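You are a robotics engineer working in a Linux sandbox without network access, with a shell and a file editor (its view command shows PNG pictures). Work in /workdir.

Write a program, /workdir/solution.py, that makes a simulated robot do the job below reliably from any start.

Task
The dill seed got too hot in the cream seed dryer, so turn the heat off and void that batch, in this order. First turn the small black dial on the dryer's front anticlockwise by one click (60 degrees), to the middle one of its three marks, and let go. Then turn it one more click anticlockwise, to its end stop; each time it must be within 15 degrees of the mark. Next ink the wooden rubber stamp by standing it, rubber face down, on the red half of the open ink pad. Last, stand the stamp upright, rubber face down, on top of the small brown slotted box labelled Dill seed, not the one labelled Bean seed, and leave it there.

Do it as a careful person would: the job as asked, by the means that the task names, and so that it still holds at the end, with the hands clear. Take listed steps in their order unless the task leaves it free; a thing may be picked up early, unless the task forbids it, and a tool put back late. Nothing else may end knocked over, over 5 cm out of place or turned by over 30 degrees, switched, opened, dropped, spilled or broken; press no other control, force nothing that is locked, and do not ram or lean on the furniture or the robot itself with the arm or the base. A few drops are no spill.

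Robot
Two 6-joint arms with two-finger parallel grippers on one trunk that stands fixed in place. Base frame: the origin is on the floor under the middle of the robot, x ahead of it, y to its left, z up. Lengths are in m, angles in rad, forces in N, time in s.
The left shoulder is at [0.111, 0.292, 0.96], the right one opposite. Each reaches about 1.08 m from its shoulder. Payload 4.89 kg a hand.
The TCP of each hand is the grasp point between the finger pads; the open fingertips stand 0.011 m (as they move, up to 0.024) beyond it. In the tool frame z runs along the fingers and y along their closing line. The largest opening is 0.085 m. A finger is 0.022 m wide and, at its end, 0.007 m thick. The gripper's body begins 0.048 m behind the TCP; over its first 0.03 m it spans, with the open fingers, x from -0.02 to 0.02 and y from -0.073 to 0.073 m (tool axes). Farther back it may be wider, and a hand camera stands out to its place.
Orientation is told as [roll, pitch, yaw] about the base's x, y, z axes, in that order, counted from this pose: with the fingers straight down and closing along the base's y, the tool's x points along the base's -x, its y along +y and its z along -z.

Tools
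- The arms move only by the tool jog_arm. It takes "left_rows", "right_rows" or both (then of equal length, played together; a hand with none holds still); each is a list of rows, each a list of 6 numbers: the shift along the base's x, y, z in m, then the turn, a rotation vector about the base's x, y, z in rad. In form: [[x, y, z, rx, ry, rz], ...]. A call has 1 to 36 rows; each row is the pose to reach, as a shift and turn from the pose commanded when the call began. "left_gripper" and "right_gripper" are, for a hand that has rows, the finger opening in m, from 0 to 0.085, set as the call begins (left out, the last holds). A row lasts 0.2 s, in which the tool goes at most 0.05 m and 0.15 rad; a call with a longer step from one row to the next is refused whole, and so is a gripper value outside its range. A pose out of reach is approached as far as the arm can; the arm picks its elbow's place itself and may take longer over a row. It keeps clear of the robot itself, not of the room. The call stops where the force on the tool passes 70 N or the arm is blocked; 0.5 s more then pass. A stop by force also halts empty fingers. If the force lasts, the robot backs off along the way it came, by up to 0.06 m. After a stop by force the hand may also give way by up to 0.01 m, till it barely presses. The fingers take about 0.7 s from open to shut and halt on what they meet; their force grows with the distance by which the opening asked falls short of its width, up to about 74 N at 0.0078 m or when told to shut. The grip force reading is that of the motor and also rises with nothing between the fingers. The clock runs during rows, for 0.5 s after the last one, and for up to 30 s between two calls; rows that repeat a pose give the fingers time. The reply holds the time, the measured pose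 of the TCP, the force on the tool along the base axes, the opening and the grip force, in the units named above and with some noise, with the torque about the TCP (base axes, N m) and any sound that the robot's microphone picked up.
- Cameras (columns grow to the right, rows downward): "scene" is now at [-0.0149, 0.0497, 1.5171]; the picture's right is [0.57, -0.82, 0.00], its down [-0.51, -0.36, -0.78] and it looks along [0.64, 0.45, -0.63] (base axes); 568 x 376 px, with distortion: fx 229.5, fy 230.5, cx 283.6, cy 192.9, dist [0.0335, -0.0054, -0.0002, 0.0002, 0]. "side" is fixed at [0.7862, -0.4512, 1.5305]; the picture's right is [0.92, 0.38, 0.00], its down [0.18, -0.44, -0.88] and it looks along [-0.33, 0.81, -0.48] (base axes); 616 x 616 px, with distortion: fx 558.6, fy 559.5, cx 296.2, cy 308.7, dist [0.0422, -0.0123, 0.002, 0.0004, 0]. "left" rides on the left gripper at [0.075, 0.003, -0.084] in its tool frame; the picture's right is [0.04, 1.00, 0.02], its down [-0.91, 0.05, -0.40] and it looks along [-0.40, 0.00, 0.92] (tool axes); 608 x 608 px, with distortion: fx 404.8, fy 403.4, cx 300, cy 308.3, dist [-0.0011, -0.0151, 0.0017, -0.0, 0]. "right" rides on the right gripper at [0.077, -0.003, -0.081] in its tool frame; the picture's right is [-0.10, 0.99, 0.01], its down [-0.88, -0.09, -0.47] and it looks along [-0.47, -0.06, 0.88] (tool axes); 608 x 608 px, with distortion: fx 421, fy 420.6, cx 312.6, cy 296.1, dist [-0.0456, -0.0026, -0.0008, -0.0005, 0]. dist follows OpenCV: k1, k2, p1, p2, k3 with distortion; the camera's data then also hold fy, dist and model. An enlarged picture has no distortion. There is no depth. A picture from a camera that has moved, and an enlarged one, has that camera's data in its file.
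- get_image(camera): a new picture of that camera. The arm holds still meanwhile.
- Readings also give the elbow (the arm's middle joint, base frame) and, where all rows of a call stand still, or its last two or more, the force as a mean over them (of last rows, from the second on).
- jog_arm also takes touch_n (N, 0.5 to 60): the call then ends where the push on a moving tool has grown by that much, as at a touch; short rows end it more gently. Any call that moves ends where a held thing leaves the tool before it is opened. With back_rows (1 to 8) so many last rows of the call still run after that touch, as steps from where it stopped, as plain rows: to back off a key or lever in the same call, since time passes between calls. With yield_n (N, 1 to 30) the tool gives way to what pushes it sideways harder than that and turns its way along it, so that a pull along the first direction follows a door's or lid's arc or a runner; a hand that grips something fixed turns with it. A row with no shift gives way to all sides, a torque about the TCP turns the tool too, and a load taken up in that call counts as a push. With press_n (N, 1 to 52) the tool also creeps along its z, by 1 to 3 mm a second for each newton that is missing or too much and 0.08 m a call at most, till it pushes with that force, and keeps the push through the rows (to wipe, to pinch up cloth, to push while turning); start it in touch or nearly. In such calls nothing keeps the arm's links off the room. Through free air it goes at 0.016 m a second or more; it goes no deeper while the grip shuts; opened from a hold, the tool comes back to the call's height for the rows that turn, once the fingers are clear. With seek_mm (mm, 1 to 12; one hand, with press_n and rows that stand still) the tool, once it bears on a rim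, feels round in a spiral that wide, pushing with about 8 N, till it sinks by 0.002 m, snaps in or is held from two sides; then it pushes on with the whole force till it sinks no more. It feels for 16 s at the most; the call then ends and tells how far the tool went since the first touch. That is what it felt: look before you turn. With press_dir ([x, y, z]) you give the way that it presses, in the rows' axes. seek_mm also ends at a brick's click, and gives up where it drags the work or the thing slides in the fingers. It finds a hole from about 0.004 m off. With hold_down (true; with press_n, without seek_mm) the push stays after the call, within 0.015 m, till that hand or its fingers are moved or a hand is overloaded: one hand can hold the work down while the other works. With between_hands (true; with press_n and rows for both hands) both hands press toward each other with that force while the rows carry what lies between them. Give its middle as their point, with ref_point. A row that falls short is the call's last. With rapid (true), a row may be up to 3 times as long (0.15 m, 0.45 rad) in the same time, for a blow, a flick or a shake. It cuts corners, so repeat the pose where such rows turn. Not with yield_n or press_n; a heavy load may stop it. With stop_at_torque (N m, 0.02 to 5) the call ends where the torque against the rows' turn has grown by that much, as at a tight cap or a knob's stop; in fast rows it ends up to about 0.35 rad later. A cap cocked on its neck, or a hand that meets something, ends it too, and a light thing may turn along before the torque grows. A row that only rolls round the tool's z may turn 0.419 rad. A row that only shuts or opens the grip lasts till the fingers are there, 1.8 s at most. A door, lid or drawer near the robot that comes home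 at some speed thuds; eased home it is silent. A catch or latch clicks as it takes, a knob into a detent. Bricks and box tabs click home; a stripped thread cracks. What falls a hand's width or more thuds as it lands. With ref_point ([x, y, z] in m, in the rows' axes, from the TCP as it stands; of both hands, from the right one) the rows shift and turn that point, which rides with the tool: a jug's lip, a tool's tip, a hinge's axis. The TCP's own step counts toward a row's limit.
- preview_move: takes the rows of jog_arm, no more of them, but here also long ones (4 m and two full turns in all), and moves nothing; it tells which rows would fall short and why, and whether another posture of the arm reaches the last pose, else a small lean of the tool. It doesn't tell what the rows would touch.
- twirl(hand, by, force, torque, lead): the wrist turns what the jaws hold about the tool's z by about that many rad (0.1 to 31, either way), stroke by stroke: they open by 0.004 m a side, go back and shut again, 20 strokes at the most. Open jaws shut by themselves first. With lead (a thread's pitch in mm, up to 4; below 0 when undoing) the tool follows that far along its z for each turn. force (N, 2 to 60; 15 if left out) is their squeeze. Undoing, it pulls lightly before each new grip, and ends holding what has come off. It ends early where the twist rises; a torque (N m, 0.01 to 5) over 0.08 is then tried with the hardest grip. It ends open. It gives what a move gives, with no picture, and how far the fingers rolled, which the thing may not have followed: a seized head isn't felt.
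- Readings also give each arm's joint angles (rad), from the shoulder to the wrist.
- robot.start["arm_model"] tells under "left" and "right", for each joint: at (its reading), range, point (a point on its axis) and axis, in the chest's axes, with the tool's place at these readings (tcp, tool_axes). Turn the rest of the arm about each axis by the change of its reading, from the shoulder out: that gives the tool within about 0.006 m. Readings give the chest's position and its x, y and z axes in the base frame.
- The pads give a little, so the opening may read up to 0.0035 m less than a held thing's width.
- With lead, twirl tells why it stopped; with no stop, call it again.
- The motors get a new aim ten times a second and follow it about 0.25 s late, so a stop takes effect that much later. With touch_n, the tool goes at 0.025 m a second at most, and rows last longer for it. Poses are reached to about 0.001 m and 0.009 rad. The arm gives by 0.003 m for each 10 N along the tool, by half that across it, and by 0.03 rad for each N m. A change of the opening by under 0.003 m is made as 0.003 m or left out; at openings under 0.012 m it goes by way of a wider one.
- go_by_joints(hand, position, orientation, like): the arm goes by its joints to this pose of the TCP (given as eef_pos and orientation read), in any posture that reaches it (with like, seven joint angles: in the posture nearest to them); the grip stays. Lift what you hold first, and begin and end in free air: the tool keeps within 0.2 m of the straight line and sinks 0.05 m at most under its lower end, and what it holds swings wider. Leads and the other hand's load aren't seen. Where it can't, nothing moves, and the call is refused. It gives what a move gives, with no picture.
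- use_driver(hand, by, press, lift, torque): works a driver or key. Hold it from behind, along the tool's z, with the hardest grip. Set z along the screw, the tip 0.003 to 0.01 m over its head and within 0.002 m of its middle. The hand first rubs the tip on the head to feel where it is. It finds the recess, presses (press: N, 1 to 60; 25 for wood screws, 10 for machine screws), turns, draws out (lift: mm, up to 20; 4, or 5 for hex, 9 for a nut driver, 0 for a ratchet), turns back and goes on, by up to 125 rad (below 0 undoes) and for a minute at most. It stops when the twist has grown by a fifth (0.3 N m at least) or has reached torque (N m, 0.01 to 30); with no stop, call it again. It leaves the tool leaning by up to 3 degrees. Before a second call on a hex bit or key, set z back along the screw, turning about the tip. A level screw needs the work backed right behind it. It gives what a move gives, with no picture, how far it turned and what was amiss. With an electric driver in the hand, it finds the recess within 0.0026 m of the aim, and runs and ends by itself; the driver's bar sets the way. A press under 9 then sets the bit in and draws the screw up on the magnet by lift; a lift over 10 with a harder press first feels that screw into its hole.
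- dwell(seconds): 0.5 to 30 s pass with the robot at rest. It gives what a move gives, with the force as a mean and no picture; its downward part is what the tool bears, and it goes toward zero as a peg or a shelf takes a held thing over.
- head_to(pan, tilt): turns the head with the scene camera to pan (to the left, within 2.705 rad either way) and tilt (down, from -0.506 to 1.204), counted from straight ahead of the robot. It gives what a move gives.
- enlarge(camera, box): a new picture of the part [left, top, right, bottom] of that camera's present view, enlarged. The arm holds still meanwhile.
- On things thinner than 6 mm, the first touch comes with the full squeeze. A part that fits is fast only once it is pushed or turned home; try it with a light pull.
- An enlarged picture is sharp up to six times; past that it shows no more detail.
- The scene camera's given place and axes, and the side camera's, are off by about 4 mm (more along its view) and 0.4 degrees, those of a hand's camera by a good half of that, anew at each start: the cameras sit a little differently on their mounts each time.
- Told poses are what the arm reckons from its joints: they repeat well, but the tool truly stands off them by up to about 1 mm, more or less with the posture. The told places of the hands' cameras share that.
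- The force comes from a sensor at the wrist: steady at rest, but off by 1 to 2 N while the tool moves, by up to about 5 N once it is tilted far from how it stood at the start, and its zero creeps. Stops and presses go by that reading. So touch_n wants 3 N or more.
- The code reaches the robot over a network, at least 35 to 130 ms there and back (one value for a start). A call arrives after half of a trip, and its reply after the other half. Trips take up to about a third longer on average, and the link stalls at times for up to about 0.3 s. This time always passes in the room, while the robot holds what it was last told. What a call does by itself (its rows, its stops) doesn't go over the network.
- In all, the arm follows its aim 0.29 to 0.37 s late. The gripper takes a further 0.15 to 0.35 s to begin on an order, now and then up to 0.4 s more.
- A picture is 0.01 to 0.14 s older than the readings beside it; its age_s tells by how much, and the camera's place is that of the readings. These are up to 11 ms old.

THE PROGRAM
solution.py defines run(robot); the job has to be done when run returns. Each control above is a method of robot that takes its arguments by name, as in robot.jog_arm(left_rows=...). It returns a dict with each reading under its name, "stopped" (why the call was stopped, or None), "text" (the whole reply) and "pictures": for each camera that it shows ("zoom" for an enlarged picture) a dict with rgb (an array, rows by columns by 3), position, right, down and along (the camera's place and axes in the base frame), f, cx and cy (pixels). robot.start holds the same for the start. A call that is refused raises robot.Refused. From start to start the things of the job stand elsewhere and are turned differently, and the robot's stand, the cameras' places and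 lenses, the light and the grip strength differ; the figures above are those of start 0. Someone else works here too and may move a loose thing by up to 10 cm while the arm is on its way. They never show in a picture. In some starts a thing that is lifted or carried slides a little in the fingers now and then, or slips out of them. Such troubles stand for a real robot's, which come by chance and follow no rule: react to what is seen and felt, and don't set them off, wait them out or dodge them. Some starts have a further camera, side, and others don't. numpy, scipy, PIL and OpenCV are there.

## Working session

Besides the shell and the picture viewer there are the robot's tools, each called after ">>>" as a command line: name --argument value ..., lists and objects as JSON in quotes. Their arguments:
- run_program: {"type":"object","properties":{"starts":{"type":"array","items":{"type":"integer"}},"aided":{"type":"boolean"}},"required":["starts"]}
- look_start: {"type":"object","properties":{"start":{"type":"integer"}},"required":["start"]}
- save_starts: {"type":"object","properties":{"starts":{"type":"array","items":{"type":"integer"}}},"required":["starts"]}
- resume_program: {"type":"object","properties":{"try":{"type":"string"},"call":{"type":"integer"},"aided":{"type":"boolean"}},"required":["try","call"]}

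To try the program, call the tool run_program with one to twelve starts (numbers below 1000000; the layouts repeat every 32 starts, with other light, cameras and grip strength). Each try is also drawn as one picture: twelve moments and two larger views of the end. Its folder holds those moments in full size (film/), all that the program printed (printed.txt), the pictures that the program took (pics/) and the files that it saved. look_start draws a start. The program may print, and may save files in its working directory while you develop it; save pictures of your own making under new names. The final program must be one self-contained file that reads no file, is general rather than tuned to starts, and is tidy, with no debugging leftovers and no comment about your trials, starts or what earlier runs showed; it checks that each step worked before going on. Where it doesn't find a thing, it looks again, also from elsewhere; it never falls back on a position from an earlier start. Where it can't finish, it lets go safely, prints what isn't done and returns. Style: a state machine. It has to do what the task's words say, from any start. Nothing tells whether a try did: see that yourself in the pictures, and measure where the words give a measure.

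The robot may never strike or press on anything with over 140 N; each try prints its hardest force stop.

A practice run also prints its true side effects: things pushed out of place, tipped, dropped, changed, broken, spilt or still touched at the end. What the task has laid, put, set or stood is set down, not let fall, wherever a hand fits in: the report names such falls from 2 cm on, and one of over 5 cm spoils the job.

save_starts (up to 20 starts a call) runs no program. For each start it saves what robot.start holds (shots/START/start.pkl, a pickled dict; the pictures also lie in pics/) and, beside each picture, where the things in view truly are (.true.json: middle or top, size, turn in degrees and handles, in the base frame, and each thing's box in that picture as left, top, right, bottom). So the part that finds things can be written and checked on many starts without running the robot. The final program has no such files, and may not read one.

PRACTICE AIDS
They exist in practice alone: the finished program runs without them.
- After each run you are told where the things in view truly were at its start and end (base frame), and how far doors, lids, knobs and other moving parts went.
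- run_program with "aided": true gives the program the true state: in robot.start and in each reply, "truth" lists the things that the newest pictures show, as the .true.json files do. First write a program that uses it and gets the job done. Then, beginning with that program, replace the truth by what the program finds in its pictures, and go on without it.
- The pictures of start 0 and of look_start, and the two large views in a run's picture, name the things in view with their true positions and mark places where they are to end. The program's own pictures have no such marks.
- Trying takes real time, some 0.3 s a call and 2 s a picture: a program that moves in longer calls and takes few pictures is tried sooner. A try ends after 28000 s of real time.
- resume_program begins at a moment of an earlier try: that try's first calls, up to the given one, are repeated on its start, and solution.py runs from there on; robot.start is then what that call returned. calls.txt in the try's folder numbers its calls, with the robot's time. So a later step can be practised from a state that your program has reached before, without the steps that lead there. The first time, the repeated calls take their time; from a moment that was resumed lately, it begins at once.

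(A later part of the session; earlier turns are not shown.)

```bash
cd /workdir && cat parts/1_geometry.py parts/4_arm.py parts/5_plan.py
```

```text
"""Turn the seed dryer's heat off, ink the stamp and stand it on the Dill seed box.

The job is a state machine (class Job). Things are found by fitting their shapes
to the pictures, and every step is checked in new pictures before the next begins.
Lengths are in m and angles in rad.
"""
import copy
import enum
import itertools
from dataclasses import dataclass

import cv2
import numpy as np
from scipy.spatial.transform import Rotation

MM = 0.001
DEG = np.pi / 180
X, Y, Z = np.eye(3)


# ------------------------------------------------------------------ geometry

def turn(vector):
    """The rotation matrix (or matrices) of a rotation vector."""
    return Rotation.from_rotvec(vector).as_matrix()


def turn_between(start, end):
    """The rotation vector, in base axes, that takes one set of axes to another."""
    return Rotation.from_matrix(end @ start.T).as_rotvec()


def length(vectors):
    return np.linalg.norm(vectors, axis=-1)


def dot(first, second):
    return np.einsum("...i,...i->...", first, second)


def unit(vectors):
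    return vectors / (length(vectors)[..., None] + 1e-12)


def wrap(angle, period=2 * np.pi):
    return (angle + period / 2) % period - period / 2


def bearing(vector):
    return np.arctan2(vector[1], vector[0])


def lattice(xs, ys, zs):
    """All points with these coordinates, as an array [x, y, z, 3]."""
    return np.stack(np.meshgrid(xs, ys, zs, indexing="ij"), -1)


def corners(xs, ys, zs):
    return lattice(xs, ys, zs).reshape(-1, 3)


@dataclass(eq=False)
class Pose:
    """A place, with its axes as columns. It may also hold a batch of them."""
    at: np.ndarray
    axes: np.ndarray

    @staticmethod
    def level(at, yaw):
        return Pose(np.asarray(at, float), turn(np.multiply.outer(yaw, Z)))

    @property
    def yaw(self):
        return bearing(self.axes[:, 0])

    @property
    def tilt(self):
        return np.arccos(np.clip(self.axes[2, 2], -1, 1))

    def place(self, points):
        """Where points given in this frame lie."""
        turned = np.asarray(points) @ np.swapaxes(self.axes, -1, -2)
        return turned + (self.at if self.at.ndim == 1 else self.at[:, None])

    def local(self, points):
        return (np.asarray(points) - self.at) @ self.axes

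    def shifted(self, shift):
        return Pose(self.at + shift, self.axes)

    def backed(self, distance):
        return self.shifted(-distance * self.axes[:, 2])

    def inverse(self):
        return Pose(-self.at @ self.axes, self.axes.T)

    def __matmul__(self, other):
        return Pose(self.place(other.at), self.axes @ other.axes)


def climb(score, start, spread, rounds=16, count=100):
    """Maximise a score that takes a batch of parameter rows; gives (row, score)."""
    random = np.random.default_rng(0)
    mean = best = np.asarray(start, float)
    shape = np.diag(np.square(spread))
    weights = np.log(count // 5 + 0.5) - np.log(np.arange(1, count // 5 + 1))
    weights /= weights.sum()
    for _ in range(rounds):
        trials = random.multivariate_normal(mean, shape, count)
        trials[:2] = best, mean
        scores = score(trials)
        order = np.argsort(-scores)[:len(weights)]
        best, steps = trials[order[0]], trials[order] - mean
        shape = 0.3 * shape + 0.7 * (steps.T * weights) @ steps
        mean = mean + weights @ steps
    return best, scores.max()


def peaks(values, count, radius):
    """The indices of the highest values that lie apart in the first two axes."""
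    values, found = values.copy(), []
    for _ in range(count):
        index = np.unravel_index(values.argmax(), values.shape)
        found.append(index)
        values[tuple(slice(max(i - radius, 0), i + radius + 1) for i in index[:2])] = -np.inf
    return found


# ------------------------------------------------------------------ the arms

DOWN = np.diag([-1.0, 1.0, -1.0])
WIDE_OPEN = 0.085
LINK_RADIUS = 0.075
HAND_BALLS = np.array([[0, 0, -0.09, 0.05], [0, 0, -0.13, 0.053], [0, 0, -0.18, 0.06],
                       [0, 0, -0.24, LINK_RADIUS], [0.08, 0, -0.1, 0.036],
                       [-0.045, 0, -0.105, 0.034]])  # x, y, z and radius, with a margin

# The ends of a finger pad's edges, counted from the tip of its inside.
FINGER_EDGES = np.array([[[11, 1.3, -5], [11, 1.3, -35]], [[11, 7.5, -5], [11, 7.5, -35]],
                         [[-11, 0, -5], [-11, 0, -35]], [[-6, 0, 0], [6, 0, 0]],
                         [[11, 2.3, -37.5], [11, 6.5, -37.5]]]) * MM


class Setback(Exception):
    """A step didn't work out; the text tells what was seen or felt."""


def tool_axes(orientation):
    return Rotation.from_euler("xyz", orientation).as_matrix() @ DOWN


def lean_and_twist(axes):
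    """A tool's attitude as a lean about the base's x and y, after a twist about the upright."""
    lean = unit(np.cross(axes[:, 2], Z)) * np.arccos(np.clip(-axes[2, 2], -1, 1))
    return lean + bearing(turn(-lean) @ -axes[:, 0]) * Z


def glide(start, goals, stride, swing):
    """Evenly spaced tool poses through the goals. The twist never wraps, so nor does the wrist."""
    poses = []
    for here, there in zip([start, *goals], goals):
        first, last = lean_and_twist(here.axes), lean_and_twist(there.axes)
        angle = length((last - first)[:2]) + abs((last - first)[2])
        count = int(max(length(there.at - here.at) / stride, angle / swing)) + 1
        for part in np.arange(1, count + 1) / count:
            *lean, twist = first + part * (last - first)
            axes = turn([*lean, 0]) @ turn(twist * Z) @ DOWN
            poses.append(Pose(here.at + part * (there.at - here.at), axes))
    return poses


def fingertip_reach(opening):
    """How far the fingertips stand beyond the TCP."""
    return np.interp(opening, [0, 0.03, 0.05, 0.07, 0.085], [0.0245, 0.023, 0.0205, 0.016, 0.011])


def hide_fingers(view, tool, opening):
    tip, gap = fingertip_reach(opening), opening / 2
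    for side in (-1, 1):
        pad = corners([-0.014, 0.014], [gap - 0.002, gap + 0.016], [tip + 0.002, tip - 0.04])
        link = np.vstack([corners([-0.021, 0.021], [gap - 0.001, gap + 0.034], tip - 0.04),
                          corners([-0.021, 0.021], [0.008, 0.07], -0.075)])
        view.hide(tool.place(pad * [1, side, 1]))
        view.hide(tool.place(link * [1, side, 1]))
    view.hide(tool.place(corners([-0.02, 0.02], [-0.04, 0.04], [-0.046, -0.08])))


def camera_offset(view, tool, opening):
    """How far a hand's camera sits from its told place, in tool axes; gives (offset, score).

    It is told by where the edges of the finger pads appear in the picture.
    """
    ends = FINGER_EDGES + [0, opening / 2, fingertip_reach(opening)]
    starts, ends = np.swapaxes(np.vstack([ends, ends * [1, -1, 1]]), 0, 1)
    points = np.linspace(starts, ends, 12).reshape(-1, 3)
    steps = np.tile(MM * unit(ends - starts), (12, 1))
    sharp = edge_field(view.rgb, 1.2)

    def score(offsets, field=sharp):
        pixels = view.project(tool.place(points - offsets[:, None]))
        ahead = view.project(tool.place(points + steps - offsets[:, None]))
        return agreement(sample(field, pixels), ahead - pixels).mean(1)

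    trials = corners(*[np.arange(-10.5, 11, 0.75) * MM] * 3)
    return climb(score, trials[score(trials, blur(sharp, 1.2)).argmax()], [0.0004] * 3, rounds=8)


def hand_balls(opening):
    """Balls that cover the hand, in its frame: rows of x, y, z and radius."""
    tip, gap = fingertip_reach(opening), opening / 2
    finger = np.array([[0.011, gap, tip, 0.004], [0.011, gap + 0.007, tip, 0.004],
                       [0.008, gap + 0.008, tip - 0.02, 0.011], [0.008, gap + 0.016, tip - 0.045, 0.02],
                       [0.008, 0.055, -0.06, 0.024]])
    return np.vstack([HAND_BALLS] + [finger * [x, y, 1, 1] for x in (-1, 1) for y in (-1, 1)])


class Room:
    """What the arms keep clear of, as blocks that are given by two opposite corners."""

    # These count from the bench's top under the dial, in the dryer's axes.
    FIXTURES = {"bench": ((-0.2, -1.6, -0.2), (0.5, 0.5, 0)),
                "dryer": ((0, -0.27, 0), (0.3, 0.06, 0.287)),
                "dryer's handle": ((-0.04, -0.25, 0.06), (0, -0.22, 0.17)),
                "low machines": ((0.075, -0.8, 0), (0.4, -0.27, 0.07)),
                "tall machines": ((0.04, -1.6, 0), (0.4, -0.82, 0.25)),
                "shelf": ((0.17, -1.6, 0.45), (0.5, 0.5, 1.2)),
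                "wall": ((0.35, -1.6, 0), (0.5, 0.5, 1.2))}

    def __init__(self, bench, pad, lid, boxes, bystanders):
        self.bench = bench
        self.blocks = [(bench, *block) for block in [*self.FIXTURES.values(), *bystanders] if bench]
        tops = [(pad, TRAY_HALF, PAD_HEIGHT), (lid, TRAY_HALF, LID_HEIGHT)]
        tops += [(box, BOX_HALF, BOX_HEIGHT) for box in boxes]
        self.blocks += [(top, (*-half, -height), (*half, 0)) for top, half, height in tops if top]

    def gaps(self, points):
        """The distance of each point from the nearest block."""
        gaps = np.full(points.shape[:-1], np.inf)
        for frame, low, high in self.blocks:
            local = frame.local(points)
            gaps = np.minimum(gaps, length(local - np.clip(local, low, high)))
        return gaps

    def leeway(self, poses, balls):
        """The least gap, in their own radii, that some balls keep from the blocks at these poses."""
        return (self.gaps(np.array([pose.place(balls[:, :3]) for pose in poses])) / balls[:, 3]).min()

    def fits_hand(self, tools, opening, spare=False):
        return self.leeway(tools, hand_balls(opening)) > (1.1 if spare else 0.9)


class Linkage:
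    """An arm's joints, from the model that the robot gives of itself."""

    def __init__(self, readings, side):
        model = readings["arm_model"][side]
        chest = Pose(np.array(readings["chest position"]), np.array(readings["chest axes"]).T)
        self.used = length(np.array(model["axis"])) > 0
        self.zero, self.limits, points, axes = (np.array(model[key])[self.used]
                                                for key in ("at", "range", "point", "axis"))
        self.points, self.axes = chest.place(points), unit(axes @ chest.axes.T)
        self.tool = chest @ Pose(np.array(model["tcp"]), np.array(model["tool_axes"]).T)

    def forward(self, angles):
        """The tool's pose, and a point on each joint's axis and that axis."""
        link, points, axes = Pose(np.zeros(3), np.eye(3)), [], []
        spins = turn(self.axes * (angles - self.zero)[:, None])
        for point, axis, spin in zip(self.points, self.axes, spins):
            points.append(link.place(point))
            axes.append(link.axes @ axis)
            link = link @ Pose(point - spin @ point, spin)
        return link @ self.tool, np.array(points), np.array(axes)

    def solve(self, angles, goal, spare):
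        """The nearest angles for a pose; None if it is out of reach or near a limit or a dead point."""
        margin, agility = (0.35, 0.06) if spare else (0.08, 0.03)
        for _ in range(15):
            tool, points, axes = self.forward(angles)
            miss = np.concatenate([goal.at - tool.at, 0.3 * turn_between(tool.axes, goal.axes)])
            jacobian = np.hstack([np.cross(axes, tool.at - points), 0.3 * axes]).T
            if length(miss) < MM:
                free = np.minimum(angles - self.limits[:, 0], self.limits[:, 1] - angles).min() > margin
                return angles if free and np.linalg.svd(jacobian)[1][-1] > agility else None
            change = np.linalg.lstsq(jacobian, miss, rcond=1e-3)[0]
            angles = angles + change * min(1, 0.4 / abs(change).max())
        return None


class Arm:
    """One arm with its hand and camera."""

    ROWS = 34

    def __init__(self, robot, side):
        self.robot, self.side, self.readings = robot, side, robot.start
        self.linkage = Linkage(robot.start, side)
        self.rest = Pose(np.array([0.38, 0.55 if side == "left" else -0.55, 1.3]), DOWN)
        self.camera_fit = np.zeros(3), 0.55  # the best (offset, score) so far

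    def reading(self, name):
        return np.array(self.readings[f"{self.side}_{name}"], float)

    @property
    def tool(self):
        return Pose(self.reading("eef_pos"), tool_axes(self.reading("orientation")))

    @property
    def opening(self):
        return float(self.reading("opening"))

    @property
    def grips(self):
        return self.reading("finger_force") > 6

    def can_pass(self, goals, room, opening=WIDE_OPEN, spare=False):
        """Whether the arm gets through these poses clear of the room, if asked with some to spare."""
        poses = glide(self.tool, goals, 0.04, 0.3)
        if not room.fits_hand(poses, opening, spare):
            return False
        angles = self.reading("joint angles")[self.linkage.used]
        for pose in poses:
            angles = self.linkage.solve(angles, pose, spare)
            if angles is None:
                return False
            joints = self.linkage.forward(angles)[1][2:5]
            if room.gaps(np.linspace(joints[:-1], joints[1:], 6)).min() < LINK_RADIUS:
                return False
        return True

    def way_to(self, goals, room, spare=False):
        """A free way to the first of some poses, from where the others can be reached; or None."""
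        above = [pose.shifted(0.1 * Z) for pose in (self.tool, goals[0])]
        for detour in ([], above, [self.rest]):
            if self.can_pass(detour + goals, room, spare=spare):
                return detour + goals[:1]
        return None

    def follow(self, poses, opening=None, **options):
        """Play the poses as rows and let the arm settle; gives why it was stopped, or None."""
        if opening is not None:
            options[f"{self.side}_gripper"] = opening
        for first in range(0, len(poses), self.ROWS):
            tool = self.tool
            rows = [np.concatenate([pose.at - tool.at, turn_between(tool.axes, pose.axes)]).tolist()
                    for pose in poses[first:first + self.ROWS]]
            self.readings = self.robot.jog_arm(**{f"{self.side}_rows": rows + rows[-1:] * 2}, **options)
            if self.readings["stopped"]:
                return self.readings["stopped"]
        return None

    def move(self, *goals, stride=0.04, swing=0.13, **options):
        """Move through free air; any stop or shortfall is a setback."""
        stopped = self.follow(glide(self.tool, goals, stride, swing), **options)
        if stopped or length(self.tool.at - goals[-1].at) > 0.006:
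            raise Setback(f"the {self.side} arm didn't get there ({stopped or 'it fell short'})")

    def carry(self, goals):
        """Move gently with a load; gives why it was stopped, or None."""
        return self.follow(glide(self.tool, goals, 0.01, 0.08))

    def feel_toward(self, goal, stride, **options):
        """Move slowly till the hand touches something or arrives; gives whether it touched."""
        return bool(self.follow(glide(self.tool, [goal], stride, 0.05), touch_n=4, **options))

    def set_opening(self, opening):
        self.follow([self.tool], opening)

    def pinch(self, width):
        """Grip short of full force, which can shoot a round thing out; gives whether the hand grips."""
        for squeeze in (0.0048, 0.008):
            self.set_opening(width - squeeze)
            if not self.readings["stopped"] and self.reading("finger_force") > 15:
                return abs(self.opening - width) < 0.005
        return False

    def look(self):
        view = View(self.robot.get_image(camera=self.side)["pictures"][self.side])
        if self.opening > WIDE_OPEN - 0.002 and self.camera_fit[1] < 0.7:
            self.camera_fit = best_of([self.camera_fit, camera_offset(view, self.tool, self.opening)])
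        return self.corrected(view)

    def look_closer(self, view, points):
        """An enlarged picture of some points in the present view, or None if it lacks them."""
        pixels = view.project(points)
        box = np.array([pixels.min(0) - 12, pixels.max(0) + 12], int)
        if (box < 0).any() or (box >= view.size).any():
            return None
        reply = self.robot.enlarge(camera=self.side, box=box.ravel().tolist())
        return self.corrected(View(reply["pictures"]["zoom"]))

    def corrected(self, view):
        view.camera = view.camera.shifted(self.tool.axes @ self.camera_fit[0])
        hide_fingers(view, self.tool, self.opening)
        return view


# ------------------------------------------------------------------ planning the stamp's way

NECK, BLOCK_ENDS = -0.027 * Z, corners([-0.025, 0.025], 0, -0.053)
SIDE_WIDTH = 0.02  # of the neck, and of the block with its rubber
AROUND_BALL, AROUND_SIDE = 0.052, 0.032  # openings
APPROACH = 0.05
CARRY_HEIGHT = BOX_HEIGHT + 0.016
BENCH_FRONT = -0.16


def strain(axes, bench):
    """How far a tool's attitude is from upright, with its camera toward the robot."""
    *lean, twist = lean_and_twist(axes)
    return (length(lean) / (25 * DEG)) ** 2 + (wrap(twist - bench.yaw) / (80 * DEG)) ** 2


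def ball_grips(stamp):
    """Each (tool pose, cost) that takes the ball with the closing line square to the handle."""
    heading = bearing(stamp.axes[:, 2]) if stamp.tilt > 0.01 else stamp.yaw
    handle = turn(heading * Z) @ turn(stamp.tilt * Y)
    for lean, spin in itertools.product(range(-90, 91, 15), range(0, 360, 15)):
        tool = Pose(stamp.at, handle @ tool_axes([0, lean * DEG, spin * DEG]))
        if tool.axes[2, 2] < -0.45:
            yield from ((tool.backed(0.009), 0), (tool.backed(0.014), 1.5))


def side_grips(stamp):
    """Each (tool pose, cost) square to the handle that takes the neck, or a near end of the block."""
    for spin, roll in itertools.product(range(0, 360, 15), range(0, 360, 90)):
        axes = stamp.axes @ turn(spin * DEG * Z) @ turn(90 * DEG * Y) @ turn(roll * DEG * Z)
        places, cost = (BLOCK_ENDS, 3) if roll % 180 else ([NECK], 0)
        for tool in (Pose(place, axes) for place in stamp.place(places)):
            if axes[2, 2] < -0.6 and tool.local(stamp.at)[2] > -0.008:
                yield from ((tool.backed(0.0135), cost), (tool.backed(0.0185), cost + 1.5))


def last_poses(held, top, bench):
    """Each (tool pose, cost) that stands the held stamp in the middle of a top, at best lengthwise.

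    The hand may lean far out over the bench's edge, but not along the bench, where things stand.
    """
    for about, askew in itertools.product((0, 180), (0, -12, 12, -35, 35, -60, 60, 90)):
        tool = Pose.level(top.at - FOOT, top.yaw + (about + askew) * DEG) @ held.inverse()
        if abs(tool.axes[:, 2] @ bench.axes[:, 1]) < 0.65:
            yield tool, strain(tool.axes, bench) + min((askew / 15) ** 2, 4)


def carry_path(start, end, held, room):
    """Tool poses that bring the stamp over its stand, clear of the boxes however it hangs.

    The path bows round what stands in its way, if it can without leaving the bench.
    """
    height = room.bench.at[2] + CARRY_HEIGHT + BALL_OVER_FOOT
    straight = [tool.shifted((height - tool.place(held.at)[2]) * Z)
                for tool in [start] + glide(start, [end], 0.03, 0.25)]
    bow = np.outer(np.sin(np.linspace(0, np.pi, len(straight))), room.bench.axes[:, 0])
    load = np.column_stack([held.place(RUBBER_CORNERS), np.full(4, 0.005)])
    balls = np.vstack([hand_balls(AROUND_BALL), load])

    def merit(path):
        overhang = max(BENCH_FRONT - room.bench.local([tool.at for tool in path])[:, 0].min(), 0)
        return round(min(room.leeway(path, balls), 1.3) - 4 * overhang, 1)

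    return max(([tool.shifted(depth * aside) for tool, aside in zip(straight, bow)]
                for depth in (0, -0.03, 0.03, -0.06, 0.06, -0.1, 0.1, -0.14, 0.14)), key=merit)


def shift_path(start, end):
    return [tool.shifted((end.at[2] + CARRY_HEIGHT - tool.at[2]) * Z) for tool in (start, end)]


def approach_path(grip):
    return [grip.backed(APPROACH).shifted(0.05 * Z), grip.backed(APPROACH)]


def plan_pick(arms, stamp, top, room):
    """The easiest (arm, tool pose) to take the stamp with and stand it on a top, or None.

    The first arm is preferred.
    """
    options = []
    for grip, grip_cost in ball_grips(stamp):
        if room.fits_hand([grip], AROUND_BALL):
            for end, end_cost in last_poses(grip.inverse() @ stamp, top, room.bench):
                cost = grip_cost + strain(grip.axes, room.bench) + end_cost
                options += [(cost + 2 * rank, arm, grip, end) for rank, arm in enumerate(arms)]
    options.sort(key=lambda option: option[0])
    reachable = {}
    for spare, (_, arm, grip, end) in itertools.product((True, False), options):
        way, key = [*approach_path(grip), grip], (spare, arm, grip)
        if key not in reachable:
            reachable[key] = arm.can_pass(way, room, AROUND_BALL, spare)
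        if reachable[key] and room.fits_hand([end], AROUND_BALL, spare):
            way += [*carry_path(grip, end, grip.inverse() @ stamp, room), end, end.backed(APPROACH)]
            if arm.can_pass(way, room, AROUND_BALL, spare):
                return arm, grip
    return None


def open_places(stamp, room):
    """Poses in which the stamp lies free on the bench, on the side that is down now; nearest first."""
    on_its_end = abs(stamp.axes[2, 0]) > abs(stamp.axes[2, 1])
    side = np.sign(stamp.axes[2, 0]) * X if on_its_end else np.sign(stamp.axes[2, 1]) * Y
    lying = turn(18 * DEG * on_its_end * Y) @ np.array([Z, np.cross(side, Z), side])
    ground = corners(np.linspace(-0.04, 0.06, 6), np.linspace(-0.04, 0.04, 5), 0.004)
    here = room.bench.local(stamp.place(NECK))
    spots = corners([-0.12, -0.09, -0.06], here[1] + np.arange(-0.2, 0.21, 0.02), np.arange(0, 360, 45))
    for x, y, heading in sorted(spots, key=lambda spot: length(spot[:2] - here[:2])):
        spot = room.bench @ Pose.level([x, y, 0], heading * DEG)
        if room.gaps(spot.place(ground)).min() > 0.003:
            yield spot @ Pose(np.array([0.03, 0, BALL_RADIUS]), lying)


def plan_shift(arms, stamp, top, room):
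    """The arm, and first and last tool pose, that lay a fallen stamp where it can be stood up from."""
    grips = sorted(side_grips(stamp), key=lambda grip: grip[1] + strain(grip[0].axes, room.bench))
    options = [(arm, grip) for grip, _ in grips for arm in arms
               if arm.can_pass([*approach_path(grip), grip], room, AROUND_SIDE)]
    for laid in open_places(stamp, room):
        if options and plan_pick(arms, laid, top, room):
            for arm, grip in options[:12]:
                end = laid @ stamp.inverse() @ grip
                way = [*approach_path(grip), grip, *shift_path(grip, end), end, end.backed(APPROACH)]
                if arm.can_pass(way, room, AROUND_SIDE):
                    return arm, grip, end
    raise Setback("there is no free way to take the stamp and stand it")


def plan_carry(arm, held, top, room):
    """The easiest (path, last tool pose) that stands the held stamp on a top."""
    ends = sorted(last_poses(held, top, room.bench),
                  key=lambda end: end[1] + length(turn_between(arm.tool.axes, end[0].axes)) / 2)
    for end, _ in ends:
        path = carry_path(arm.tool, end, held, room)
        if arm.can_pass([*path, end, end.backed(APPROACH)], room, arm.opening):
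            return path, end
    raise Setback("there is no free way to stand the stamp as it is held")
```

```bash
cd /workdir && cat parts/2_vision.py
```

```text
# ------------------------------------------------------------------ pictures

class View:
    """A picture with its camera model, and a mask of what the hand hides in it."""

    def __init__(self, picture):
        self.camera = Pose(np.array(picture["position"], float),
                           np.array([picture[key] for key in ("right", "down", "along")]).T)
        self.focal = np.array([picture["f"], picture.get("fy", picture["f"])], float)
        self.centre = np.array([picture["cx"], picture["cy"]], float)
        self.dist = np.array(picture.get("dist", np.zeros(5)), float)
        self.rgb = np.asarray(picture["rgb"], np.float32) / 255
        self.size = np.array(self.rgb.shape[1::-1])
        self.open = np.ones(self.rgb.shape[:2], np.float32)

    def project(self, points):
        local = self.camera.local(points)
        depth = np.maximum(local[..., 2], 0.45 * length(local[..., :2]) + 1e-6)
        x, y = local[..., 0] / depth, local[..., 1] / depth
        if self.dist.any():
            k1, k2, p1, p2, k3 = self.dist
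            r2 = x * x + y * y
            gain = 1 + r2 * (k1 + r2 * (k2 + r2 * k3))
            x, y = (x * gain + 2 * p1 * x * y + p2 * (r2 + 2 * x * x),
                    y * gain + 2 * p2 * x * y + p1 * (r2 + 2 * y * y))
        return (np.stack([x, y], -1) * self.focal + self.centre).astype(np.float32)

    def ray(self, pixel):
        flat = (np.reshape(pixel, (1, 1, 2)) - self.centre) / self.focal
        x, y = cv2.undistortPoints(flat, np.eye(3), self.dist)[0, 0]
        return unit(self.camera.axes @ [x, y, 1])

    def colours(self, points):
        """The colours at a 2-D array of points, and whether each is in sight."""
        pixels = self.project(points)
        return sample(self.rgb, pixels), sample(self.open, pixels)

    def softened(self, place, width):
        """The same view, blurred by this width at a place."""
        view = copy.copy(self)
        view.rgb = blur(self.rgb, width * self.focal[0] / length(place - self.camera.at))
        return view

    def hide(self, points):
        hull = cv2.convexHull(self.project(points).astype(np.int32))
        cv2.fillConvexPoly(self.open, hull, 0)


def sample(image, pixels):
    return cv2.remap(image, pixels, None, cv2.INTER_LINEAR)


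def blur(image, sigma):
    return cv2.GaussianBlur(image, (0, 0), sigma)


def edge_field(rgb, sigma):
    """How clear an edge each pixel shows, as a vector at twice the angle of its normal."""
    smooth = np.log(blur(rgb, sigma) + 0.04)
    grey = smooth.mean(-1, keepdims=True)
    smooth = grey + 2.5 * (smooth - grey)
    dy, dx = np.gradient(smooth * sigma, axis=(0, 1))
    xx, yy, xy = dot(dx, dx), dot(dy, dy), dot(dx, dy)
    energy = xx + yy
    scale = 0.6 * energy + 0.6 * blur(energy, 2 * sigma) + 0.0008
    return np.dstack([xx - yy, 2 * xy]) / scale[..., None]


def agreement(edges, directions):
    """How well samples of an edge field run along these directions in the picture."""
    x, y = np.moveaxis(unit(directions), -1, 0)
    return edges[..., 0] * (y * y - x * x) - 2 * edges[..., 1] * x * y


# ------------------------------------------------------------------ dryer, pad and boxes

class Pattern:
    """How a thing looks: coloured points in its own frame."""

    def __init__(self, points, colours, marks):
        self.marks = marks  # parts in sight, and what a match counts for at each
        self.image = np.asarray(colours, np.float32)
        self.points, self.colours = points.reshape(-1, 3), self.image.reshape(-1, 3)

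    def score(self, view, poses, scales=1.0):
        """For a batch of poses: the correlation with the picture, marked down where it is hidden."""
        seen, weights = view.colours(poses.place(self.points * np.reshape(scales, (-1, 1, 1))))
        total = weights.sum(1)[:, None] + 1e-3
        seen -= (np.einsum("np,npc->nc", weights, seen) / total)[:, None]
        drawn = self.colours - (weights @ self.colours / total)[:, None]

        def product(first, second):
            return np.einsum("np,npc,npc->n", weights, first, second)

        spread = np.sqrt(product(seen, seen) * product(drawn, drawn)) + 1e-4 * len(self.points)
        return product(seen, drawn) / spread * np.interp(weights.mean(1), *self.marks)

    def score_map(self, colours, weights, quarters):
        """The same score at every point of a map, with the pattern turned by so many quarters."""
        image = np.rot90(self.image - self.colours.mean(0), quarters)
        colours = colours - np.float32(self.colours.mean())

        def mean(values, drawn=None):
            if drawn is None:
                return cv2.blur(weights * values, image.shape[1::-1])
            return cv2.filter2D(weights * values, -1, drawn / drawn.size)

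        part = mean(1) + 1e-3
        product, seen_spread, drawn_spread = 0, mean(dot(colours, colours)), mean(1, dot(image, image))
        for channel in range(3):
            seen, drawn = mean(colours[..., channel]), mean(1, image[..., channel])
            product += mean(colours[..., channel], image[..., channel]) - seen * drawn / part
            seen_spread -= seen * seen / part
            drawn_spread -= drawn * drawn / part
        return product / (np.sqrt(abs(seen_spread * drawn_spread)) + 1e-4) * np.interp(part, *self.marks)


def draw(us, vs, step, ground, patches, plane=(X, Y), marks=((0.1, 0.3), (0, 1))):
    """A flat pattern, given in mm; each patch is a colour and a test of (u, v)."""
    u, v = np.meshgrid(*(np.arange(low, high + step / 2, step) for low, high in (us, vs)),
                       indexing="ij")
    layers = []
    for du, dv in itertools.product(np.array([-3, -1, 1, 3]) * step / 8, repeat=2):
        layers.append(np.tile(ground, u.shape + (1,)))
        for colour, inside in patches:
            layers[-1][inside(u + du, v + dv)] = colour
    return Pattern(np.stack([u, v], -1) @ np.array(plane) * MM, np.mean(layers, 0), marks)


def oblong(u0, v0, half_u, half_v):
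    return lambda u, v: (abs(u - u0) < half_u) & (abs(v - v0) < half_v)


def disc(u0, v0, radius):
    return lambda u, v: np.hypot(u - u0, v - v0) < radius


CREAM, BLACK, WHITE = (0.7, 0.68, 0.62), (0.12, 0.12, 0.12), (0.85, 0.85, 0.8)

# The dryer's frame lies where the dial's axis meets the front: x into the dryer, z up.
# Dial angles count clockwise from straight up, which is about that x.
FRONT = (-Y, Z)
DIAL_OVER_BENCH = 0.252
DIAL_DISC_DEPTH, DIAL_BAR_DEPTH = 0.006, 0.021
PANEL = draw((-32, 236), (-24, 24), 4, CREAM,
             [(BLACK, disc(0, -2, 13)), ((0.12, 0.05, 0.03), oblong(105, 0, 40, 14)),
              ((0.55, 0.45, 0.25), oblong(105, 0, 34, 7)),
              ((0.2, 0.45, 0.25), oblong(205, -2, 20, 12))], FRONT, ((0, 1), (0, 1)))
DISPLAY = draw((59, 151), (-20, 20), 1, CREAM,
               [(BLACK, oblong(105, 0, 40, 14))], FRONT)
DIAL_DISC = draw((-14, 14), (-14, 14), 0.7, CREAM, [(BLACK, disc(0, 0, 12.3))], FRONT)
POINTER = draw((-2.8, 2.8), (-10, 11), 0.35, BLACK, [(WHITE, oblong(0, 7.8, 1.1, 4.2))], FRONT)

MAP_STEP, MAP_BLUR = 2, 1.2 * MM
TOP_MARKS = ((0.1, 0.35, 1), (0, 0.9, 1))
TOP_SEEN = 0.72

PAD_HEIGHT, PAD_HALF = 0.014, np.array([0.048, 0.029])
TRAY_HALF = np.array([0.053, 0.034])
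LID_HEIGHT, LID_BESIDE_PAD = 0.007, 0.07
PAD = draw((-53, 53), (-34, 34), MAP_STEP, BLACK,
           [((0.65, 0.17, 0.18), oblong(0, 0, 50.5, 31.5))], marks=TOP_MARKS)

BOX_HEIGHT, BOX_HALF = 0.030, np.array([0.050, 0.035])
BOX = draw((-48, 48), (-34, 34), MAP_STEP, (0.68, 0.54, 0.38),
           [((0.22, 0.16, 0.11), oblong(u, 14.5, 2.9, 19)) for u in np.linspace(-41, 41, 8)]
           + [(WHITE, oblong(-12.5, -19.5, 30, 9)), ((0.58, 0.58, 0.58), oblong(-12.5, -20.5, 25, 4.5)),
              ((0.8, 0.5, 0.6), disc(35, -19.5, 6))], marks=TOP_MARKS)
LABEL_CORNERS = corners([-0.043, 0.018], [-0.029, -0.010], 0)


def green_spots(view):
    """The pixels at the middle of the biggest green patches."""
    red, green, blue = np.moveaxis(blur(view.rgb, 1.0), -1, 0)
    mask = (green > 1.15 * red + 0.02) & (green > 1.08 * blue)
    _, _, stats, middles = cv2.connectedComponentsWithStats(mask.astype(np.uint8))
    return middles[1 + np.argsort(-stats[1:, cv2.CC_STAT_AREA])[:30]]


def fit_panel(view, guess):
    """Refine the dryer's frame on its panel; gives (pose, score)."""
    row, score = climb(lambda rows: PANEL.score(view, Pose.level(rows[:, :3], rows[:, 3])),
                       [*guess.at, guess.yaw], [0.008, 0.008, 0.006, 0.06], rounds=22)
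    return Pose.level(row[:3], row[3]), score


def find_panel(view):
    """Try each green patch as the dryer's start key; gives the best (pose, score)."""
    guesses = []
    for spot in green_spots(view):
        ray = view.ray(spot)
        reach, yaw, _ = corners(np.geomspace(0.3, 1.3, 30),
                                bearing(ray) + np.arange(-60, 61, 10) * DEG, 0).T
        poses = Pose.level(view.camera.at + reach[:, None] * ray, yaw)
        poses = poses.shifted(0.205 * poses.axes[:, :, 1])
        scores = PANEL.score(view, poses)
        guesses.append((Pose(poses.at[scores.argmax()], poses.axes[scores.argmax()]), scores.max()))
    guesses.sort(key=lambda guess: -guess[1])
    return best_of(fit_panel(view, pose) for pose, _ in guesses[:3])


def best_of(fits):
    return max(fits, key=lambda fit: fit[1], default=(None, -1.0))


def pointer_poses(dryer, angles):
    at = dryer.at - DIAL_BAR_DEPTH * dryer.axes[..., 0]
    return Pose(np.broadcast_to(at, (len(angles), 3)), dryer.axes @ turn(np.outer(angles, X)))


def read_dial(view, dryer):
    """The angle of the dial's white pointer; gives (angle, score)."""
    angle, across, up = corners(np.arange(-180, 180, 2) * DEG,
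                                *[np.arange(-0.5, 0.6, 0.5) * MM] * 2).T
    poses = pointer_poses(dryer, angle).shifted(np.outer(across, dryer.axes[:, 1]) + np.outer(up, Z))
    scores = POINTER.score(view, poses)
    return angle[scores.argmax()], scores.max()


def fit_dial(views, guess, angle, spread):
    """Refine the dryer's frame on its display and dial, at an angle if known; gives (pose, score)."""
    def score(rows):
        dryer, scales = Pose.level(rows[:, :3], rows[:, 3]), rows[:, 4]
        parts = [(DISPLAY, dryer), (DIAL_DISC, dryer.shifted(-DIAL_DISC_DEPTH / 2 * dryer.axes[..., 0]))]
        if angle is not None:
            parts.append((POINTER, pointer_poses(dryer, np.full(len(rows), angle))))
        scores = [part.score(view, poses, scales) for view in views for part, poses in parts]
        return np.mean(scores, 0) - 0.002 * np.square((scales - 1) / 0.015)

    row, fit = climb(score, [*guess.at, guess.yaw, 1], [spread] * 3 + [6 * spread, 0.004],
                     rounds=20, count=60)
    return Pose.level(row[:3], row[3]), fit


def fit_top(pattern, view, guess):
    """Refine the pose of a level top at a known height; gives (pose, score)."""
    view = view.softened(guess.at, MAP_BLUR)

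    def poses(rows):
        return Pose.level(guess.at + rows[..., :3] * [1, 1, 0], guess.yaw + rows[..., 2])

    def score(rows):
        return pattern.score(view, poses(rows), rows[:, 3]) - 0.002 * np.square((rows[:, 3] - 1) / 0.02)

    row, fit = climb(score, [0, 0, 0, 1], [0.002, 0.002, 0.03, 0.008], rounds=7, count=40)
    return poses(row), fit


def slide_top(pattern, view, guess):
    """Refine a rough guess, which on a box may be off by whole slots; gives (pose, score)."""
    top, _ = fit_top(pattern, view, guess)
    places = top.place(np.outer(np.arange(-50, 51) * MM, X))
    scores = pattern.score(view, Pose.level(places, np.full(len(places), top.yaw)))
    return fit_top(pattern, view, Pose(places[scores.argmax()], top.axes))


def find_tops(pattern, views, middle, half):
    """The (pose, score) of each level top like the pattern, within half of a middle pose."""
    rim = middle.place(corners(*np.outer(half + 0.06, [-1, 1]), 0))
    fits = []
    for view in views:
        guesses, soft = [], view.softened(middle.at, MAP_BLUR)
        for yaw in np.arange(0, 90, 7.5) * DEG:
            frame = Pose.level(middle.at, yaw)
            xs, ys = (np.arange(-end, end, MAP_STEP * MM) for end in frame.local(rim).max(0)[:2])
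            points = frame.place(lattice(xs, ys, 0)[:, :, 0])
            within = (abs(middle.local(points)[..., :2]) < half).all(-1)
            colours, weights = soft.colours(points)
            for quarters in range(4):
                scores = pattern.score_map(colours, weights, quarters) * within
                guesses += [(Pose.level(points[index], yaw + quarters * 90 * DEG), scores[index])
                            for index in peaks(scores, 2, 25) if scores[index] > TOP_SEEN - 0.15]
        fits += [slide_top(pattern, view, pose) for pose, _ in apart(guesses, 0.03)[:5]]
    return [fit for fit in apart(fits, 0.065) if fit[1] > TOP_SEEN]


def apart(fits, distance):
    """The (pose, score) pairs, best first, without those close to a better one."""
    kept = []
    for pose, score in sorted(fits, key=lambda fit: -fit[1]):
        if all(length(pose.at - other.at) > distance for other, _ in kept):
            kept.append((pose, score))
    return kept


def read_label(view, box):
    """'Dill', 'Bean' or None. Past the capital, Dill has tall letters and Bean none."""
    points = lattice(np.arange(-41, 16, 0.25), np.arange(-26.7, -12.3, 0.25), 0)[:, :, 0] * MM
    colours, in_sight = view.colours(box.place(points))
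    shade = colours[..., :2].mean(-1)
    paper = cv2.morphologyEx(shade, cv2.MORPH_CLOSE, np.ones((15, 15)))
    darkness = 1 - shade / (paper + 1e-3)
    ink = darkness > max(0.5 * np.percentile(darkness, 97), 0.12)
    if in_sight.min() < 0.5 or not 0.1 < ink.mean() < 0.45:
        return None
    (left, foot), (right, head) = np.percentile(np.argwhere(ink), [0.5, 99.5], axis=0).astype(int)
    wide, high = right - left, head - foot
    letters = ink[left + int(0.2 * wide):left + int(0.38 * wide)]
    tall = letters[:, foot + int(0.75 * high):head].mean()
    if letters[:, foot:foot + high // 2].mean() < 0.15 or 0.06 < tall < 0.14:
        return None
    return "Dill" if tall > 0.1 else "Bean"


def lid_places(pad):
    """The tops on either side of the pad at which its open lid may lie."""
    return [pad @ Pose.level([0, side * LID_BESIDE_PAD, LID_HEIGHT - PAD_HEIGHT], 0) for side in (-1, 1)]


def find_lid(views, pad):
    """The top of the pad's lid, which is darker and greyer than the bench on the pad's other side."""
    def redness(top):
        points = top.place(lattice(*np.outer(TRAY_HALF, np.linspace(-0.8, 0.8, 9)), 0)[:, :, 0])
        colours, in_sight = map(np.array, zip(*(view.colours(points) for view in views)))
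        red, _, blue = colours[in_sight > 0.5].T
        return np.median(red - blue / 2) if len(red) else 1

    return min(lid_places(pad), key=redness)


def hide_block(view, top, half, height):
    view.hide(top.place(corners(*np.outer(half + 0.008, [-1, 1]), [-height, 0])))


# ------------------------------------------------------------------ bystanders

# For low and tall things: the heights at which to look for their sides, and the height to allow.
BYSTANDER_KINDS = ((np.linspace(0.015, 0.085, 15), 0.125), (np.linspace(0.06, 0.17, 15), 0.24))
BYSTANDER_SEEN, BYSTANDER_MARGIN = 0.55, 0.012


def upright_scores(views, feet, heights):
    """How well the views agree that an upright edge stands on each of a 2-D array of points."""
    def best_nearby(samples):
        return cv2.dilate(np.clip(samples, 0, 1).mean(0), np.ones((3, 3)))

    on_edges, coverage = 0, 1
    for view in views:
        in_sight = cv2.erode(view.open, np.ones((5, 5)))
        field = edge_field(view.rgb, 1.2) * in_sight[..., None] / 0.6
        levels = [view.project(feet + height * Z) for height in heights]
        on_edges += best_nearby([agreement(sample(field, at), levels[1] - levels[0]) for at in levels])
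        coverage += best_nearby([sample(in_sight, at) for at in levels])
    return on_edges / coverage


def find_bystanders(views, room, span):
    """Blocks, as two corners in the bench's frame, round what else stands on a span of the bench."""
    feet = lattice(np.arange(-0.18, 0.16, 0.002), np.arange(*span, 0.002), 0)[:, :, 0]
    blocks = []
    for heights, top in BYSTANDER_KINDS:
        unknown = room.gaps(room.bench.place(feet + heights.mean() * Z)) > 0.025
        edges = unknown & (upright_scores(views, room.bench.place(feet), heights) > BYSTANDER_SEEN)
        count, groups = cv2.connectedComponents(cv2.dilate(edges.astype(np.uint8), np.ones((25, 25))))
        for group in range(1, count):
            points = feet[edges & (groups == group)][:, :2]
            if len(points) >= 10:
                blocks.append(((*points.min(0) - BYSTANDER_MARGIN, 0),
                               (*points.max(0) + BYSTANDER_MARGIN, top)))
    return blocks
```

```bash
cd /workdir && cat parts/3_stamp.py; cat runs/029_start176/printed.txt; head -30 runs/029_start176/calls.txt | cut -c1-220
```

```text
# ------------------------------------------------------------------ the stamp

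# The stamp's frame lies at the middle of its ball: z away from the rubber, x along the block.
STAMP_SEEN, STAMP_SURE = 0.41, 0.48
BALL_RADIUS = 0.0157
BALL_OVER_FOOT = 0.0625
FOOT = -BALL_OVER_FOOT * Z
BLOCK_MIDDLE, BLOCK_HALF = np.array([0, 0, -0.0513]), np.array([0.0305, 0.0155, 0.0078])
RUBBER_CORNERS = corners([-0.029, 0.029], [-0.014, 0.014], -BALL_OVER_FOOT)
BLOCK_CORNERS = BLOCK_MIDDLE + BLOCK_HALF * corners(*[[-1, 1]] * 3)
HANDLE_CONES = np.array([[[14.3, -7], [7.2, -26]], [[7.2, -26], [8.9, -42]]]) * MM  # radius, z
HANDLE_BALLS = np.array([[15.7, 0], [11.6, -12], [8.4, -21], [7.6, -31], [8.3, -39]]) * MM


def block_edges():
    """Points on the block's edges, with the normals of the two faces that meet there."""
    rows = []
    for first, second, along in ((X, Y, Z), (Y, Z, X), (Z, X, Y)):
        half = BLOCK_HALF @ along - 0.003
        for a, b, offset in corners([-1, 1], [-1, 1], np.linspace(-half, half, int(half / 0.0022) + 1)):
            point = BLOCK_MIDDLE + BLOCK_HALF * (a * first + b * second) + offset * along
            rows.append((point, a * first, b * second))
    return np.swapaxes(rows, 0, 1)


EDGE_POINTS, *EDGE_FACES = block_edges()


def stamp_outline(eyes):
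    """The stamp's edges as seen from places in its frame: points, tangents and weights."""
    eyes = eyes[:, None]
    toward = unit(eyes)
    across = unit(np.cross(toward, Z + 1e-3 * X))
    angles = np.linspace(0, 2 * np.pi, 26, endpoint=False)[:, None]
    normals = np.cos(angles) * across + np.sin(angles) * np.cross(across, toward)
    normals = unit(normals + toward * BALL_RADIUS / length(eyes)[..., None])
    parts = [(BALL_RADIUS * normals, np.cross(normals, toward), normals[..., 2] > -0.42)]

    for ((r0, z0), (r1, z1)), side in itertools.product(HANDLE_CONES, (-1, 1)):
        slope = (r1 - r0) / (z1 - z0)
        cosine = (r0 + slope * (eyes[..., 2] - z0)) / (length(eyes[..., :2]) + 1e-9)
        angle = np.arctan2(eyes[..., 1], eyes[..., 0]) + side * np.arccos(np.clip(cosine, -1, 1))
        outward = np.cos(angle)[..., None] * X + np.sin(angle)[..., None] * Y
        run = (r1 - r0) * outward + (z1 - z0) * Z
        points = r0 * outward + z0 * Z + np.linspace(0.1, 0.9, 5)[:, None] * run
        parts.append((points, np.repeat(unit(run), 5, 1), np.repeat(abs(cosine) < 1, 5, 1)))

    faces = sum((dot(eyes - EDGE_POINTS, normal) > 0).astype(int) for normal in EDGE_FACES)
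    shape = faces.shape + (3,)
    parts.append((np.broadcast_to(EDGE_POINTS, shape), np.broadcast_to(np.cross(*EDGE_FACES), shape),
                  np.array([0, 1, 0.35])[faces]))

    points, tangents, weights = (np.concatenate(column, 1) for column in zip(*parts))
    sight = unit(eyes - points)
    for radius, height in HANDLE_BALLS:
        to_ball = height * Z - points
        ahead = dot(to_ball, sight)
        weights[(ahead > 0.004) & (dot(to_ball, to_ball) - ahead ** 2 < (radius - MM / 2) ** 2)] = 0
    walls = [(BLOCK_MIDDLE + side * (BLOCK_HALF - MM) - points) / (sight + 1e-9) for side in (-1, 1)]
    enter, leave = np.minimum(*walls).max(-1), np.maximum(*walls).min(-1)
    weights[(enter < leave) & (leave > 0)] = 0
    return points, tangents, weights * length(np.cross(tangents, sight))


class StampView:
    """The edges that a view shows round one place, sharp and blurred."""

    REACH, RESOLUTION = 0.11, 0.0005

    def __init__(self, view, place):
        self.view = view
        pixel = length(place - view.camera.at) / view.focal[0]
        self.zoom = pixel / self.RESOLUTION
        self.origin = (view.project(place) - self.REACH / pixel).astype(np.float32)
        steps = np.arange(2 * self.REACH / self.RESOLUTION) / self.zoom
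        pixels = (np.dstack(np.meshgrid(steps, steps)) + self.origin).astype(np.float32)
        rgb = sample(blur(view.rgb, max(0.5 / self.zoom, 0.3)), pixels)
        in_sight = cv2.erode(sample(view.open, pixels), np.ones((5, 5)))[..., None]
        sharp = edge_field(rgb, max(1.3, 0.8 * self.zoom)) * in_sight
        self.fields = {False: np.dstack([sharp, in_sight]),
                       True: np.dstack([blur(sharp, 3.0), in_sight])}

    def support(self, poses, rough):
        """For a batch of poses, by handle and block: how much outline lies on edges, and in sight."""
        eyes = np.einsum("ni,nij->nj", self.view.camera.at - poses.at, poses.axes)
        points, tangents, weights = stamp_outline(eyes)
        pixels = self.view.project(poses.place(points))
        edges = sample(self.fields[rough], (pixels - self.origin) * np.float32(self.zoom))
        on_edges = agreement(edges, self.view.project(poses.place(points + MM * tangents)) - pixels)
        parts = [0, weights.shape[1] - len(EDGE_POINTS)]
        return [np.add.reduceat(weights * share, parts, 1) for share in (on_edges, edges[..., 2])]


def stamp_score(stamp_views, poses, rough=False):
    on_edges, in_sight = np.sum([view.support(poses, rough) for view in stamp_views], 0)
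    shares = on_edges / (in_sight + 6 * np.sqrt(len(stamp_views)))
    return (shares.sum(1) + shares.min(1)) / 3


def fit_stamp(stamp_views, guess, shift=0.004, swing=0.15):
    """Refine the stamp's pose, which is off by about this shift and swing; gives (pose, score)."""
    spread = np.append(shift * np.ones(3), [swing] * 3)

    def poses(rows):
        return Pose(guess.at + rows[..., :3], turn(rows[..., 3:]) @ guess.axes)

    def score(rows, rough=False):
        doubt = 0.01 * np.square(rows / spread).sum(1)
        return stamp_score(stamp_views, poses(rows), rough) - doubt / (1 + rough)

    row, _ = climb(lambda rows: score(rows, True), np.zeros(6), 0.6 * spread, rounds=10, count=70)
    row, fit = climb(score, row, np.repeat([0.0007, 0.03], 3), rounds=10, count=70)
    return poses(row), fit


def stamp_attitudes():
    """Axes spread over the ways in which the stamp can stand, lean or lie."""
    attitudes = []
    for tilt in np.arange(0, 131, 10) * DEG:
        for heading in np.linspace(0, 2 * np.pi, int(1 + 48 * np.sin(tilt)), endpoint=False):
            spins = np.arange(0, 180, 15 if tilt else 5) * DEG
            attitudes.append(turn(heading * Z) @ turn(tilt * Y) @ turn(np.outer(spins, Z)))
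    return np.concatenate(attitudes)


ATTITUDES = stamp_attitudes()


def stamp_at_ball(views, ball):
    """The stamp's likeliest pose with its ball about here; gives (pose, score)."""
    stamp_views = [StampView(view, ball) for view in views]
    scores = stamp_score(stamp_views, Pose(np.tile(ball, (len(ATTITUDES), 1)), ATTITUDES), True)
    upright = ATTITUDES[:, 2, 2] > 0.999
    picks = [np.argmax(scores + upright)]
    for _ in range(3):
        alike = abs(dot(ATTITUDES[:, :, 0], ATTITUDES[picks[-1], :, 0])) > 0.85
        scores[alike & (dot(ATTITUDES[:, :, 2], ATTITUDES[picks[-1], :, 2]) > 0.94)] = -1
        picks.append(scores.argmax())
    return best_of(fit_stamp(stamp_views, Pose(ball, ATTITUDES[pick])) for pick in picks)


def ball_scores(view, places):
    """How much each place looks like the stamp's wooden ball, and whether it is in sight.

    The picture is redrawn stereographically, so that a ball is round anywhere in it.
    """
    toward = unit(places.mean((0, 1, 2)) - view.camera.at)
    across = unit(np.cross(view.camera.axes[:, 1], toward))
    frame = Pose(view.camera.at, np.column_stack([across, np.cross(toward, across), toward]))
    local = frame.local(places).reshape(len(places), -1, 3)
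    distance = length(local)
    flat = local[..., :2] / (distance + local[..., 2])[..., None]
    radii = BALL_RADIUS / (distance + local[..., 2])
    gain = 13 / np.median(radii)
    low, high = flat.min((0, 1)) - 2 * radii.max(), flat.max((0, 1)) + 2 * radii.max()
    u, v = np.meshgrid(*(np.arange(a, b, 1 / gain) for a, b in zip(low, high)))
    pixels = view.project(frame.place(np.dstack([2 * u, 2 * v, 1 - u * u - v * v])))
    rgb = sample(blur(view.rgb, max(view.focal[0] / gain, 0.3)), pixels)
    in_sight = cv2.erode(sample(view.open, pixels), np.ones((5, 5)))
    field = edge_field(rgb, 0.9) * in_sight[..., None]
    red, green, blue = np.moveaxis(blur(rgb, 1.5), -1, 0)
    wooden = (red > 1.04 * green) & (red > 1.25 * blue) & (green - blue > 0.15 * (red - blue))
    wooden = np.minimum(2 * blur(wooden.astype(np.float32), 5), 1)

    spots = ((flat - low) * gain).astype(np.float32)
    radii = np.rint(radii * gain)
    scores = np.zeros(radii.shape, np.float32)
    for radius in np.unique(radii):
        x, y = np.meshgrid(*[np.arange(-radius - 2, radius + 3)] * 2)
        ring = np.exp(-np.square(np.hypot(x, y) - radius))
        ring, angle = ring / ring.sum(), 2 * np.arctan2(y, x)
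        roundness = (cv2.filter2D(field[..., 0], -1, ring * np.cos(angle))
                     + cv2.filter2D(field[..., 1], -1, ring * np.sin(angle)))
        scores += (radii == radius) * sample(roundness * wooden, spots)
    shape = places.shape[:3]
    return scores.reshape(shape), sample(blur(in_sight, 8), spots).reshape(shape)


def find_stamp(views, middle, half):
    """Search two or more views of the bench within half of a middle pose; gives (pose, score)."""
    places = middle.place(lattice(*(np.arange(-h, h, 0.002) for h in half),
                                  np.arange(0.012, 0.1, 0.004)))
    each, in_sight = np.swapaxes([ball_scores(view, places) for view in views], 0, 1)
    scores = np.sort(each, 0)[-2] + each.sum(0) / (in_sight.sum(0) + 1)
    balls = [index for index in peaks(scores, 6, 8) if scores[index] > 0.45 * scores.max()]
    return best_of(stamp_at_ball(views, places[index]) for index in balls)


def hide_stamp(view, stamp):
    view.hide(stamp.place(BLOCK_MIDDLE + 1.15 * (BLOCK_CORNERS - BLOCK_MIDDLE)))
    rim = unit(corners(*[[-1, -0.4, 0.4, 1]] * 3))
    view.hide(stamp.place(np.vstack([(r + MM) * rim + z * Z for r, z in HANDLE_BALLS[[0, -1]]])))


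def settled(stamp, bench):
    """A stamp at rest that looks nearly upright is upright, and its ball isn't sunk in the bench."""
    stamp = stamp.shifted(max(bench.at[2] + BALL_RADIUS - stamp.at[2], 0) * Z)
    return Pose.level(stamp.at, stamp.yaw) if stamp.tilt < 12 * DEG else stamp


def stands_on(stamp, top, half):
    rubber = top.local(stamp.place(RUBBER_CORNERS))
    return stamp.tilt < DEG and (abs(rubber) < [*half, 0.009]).all()


def slide_in(views, held):
    """The held stamp's new pose if the views clearly show one, else None; all in the tool's frame.

    The stamp may swing, and its ball move along the pads, but that stays midway between them.
    """
    stamp_views = [StampView(view, held.at) for view in views]
    _, steady = fit_stamp(stamp_views, held, 0.003, 0.04)
    random, fits = np.random.default_rng(0), []
    for swing in (0.15, 0.3, 0.45, 0.7) * 2:
        balls = random.uniform([-7 * MM, -MM, -10 * MM], [7 * MM, MM, 13 * MM], (4000, 3))
        axes = turn(random.normal(0, [0.2, swing, 0.15], balls.shape)) @ held.axes
        pick = stamp_score(stamp_views, Pose(balls, axes), True).argmax()
        fits.append(fit_stamp(stamp_views, Pose(balls[pick], axes[pick]), (3 * MM, 0.7 * MM, 3 * MM)))
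    slid, score = best_of(fits)
    return slid if score > max(steady + 0.1, STAMP_SEEN) else None


Setback in MEASURE_DIAL: neither arm reaches the dial
Done: turn the dial to its middle mark.
Done: turn the dial to its end stop.
Done: ink the stamp on the pad.
Done: stand the stamp on the Dill seed box.
The job is done.
1 0.1 s get_image
2 3.1 s jog_arm
3 3.1 s get_image
4 7.8 s jog_arm
5 7.9 s get_image
6 12.4 s jog_arm
7 17.2 s jog_arm
8 20.6 s jog_arm
9 20.7 s get_image
10 22.8 s jog_arm
11 22.9 s get_image
12 25.6 s jog_arm
13 25.6 s get_image
14 27.9 s jog_arm
15 27.9 s get_image
16 33.9 s get_image
17 36.0 s jog_arm
18 38.7 s jog_arm
19 41.1 s jog_arm
20 45.4 s jog_arm
21 47.1 s jog_arm
22 48.8 s jog_arm
23 48.8 s get_image
24 51.0 s jog_arm
25 53.7 s jog_arm
26 56.2 s jog_arm
27 60.4 s jog_arm
28 62.1 s jog_arm
29 63.8 s jog_arm
30 63.8 s get_image
```

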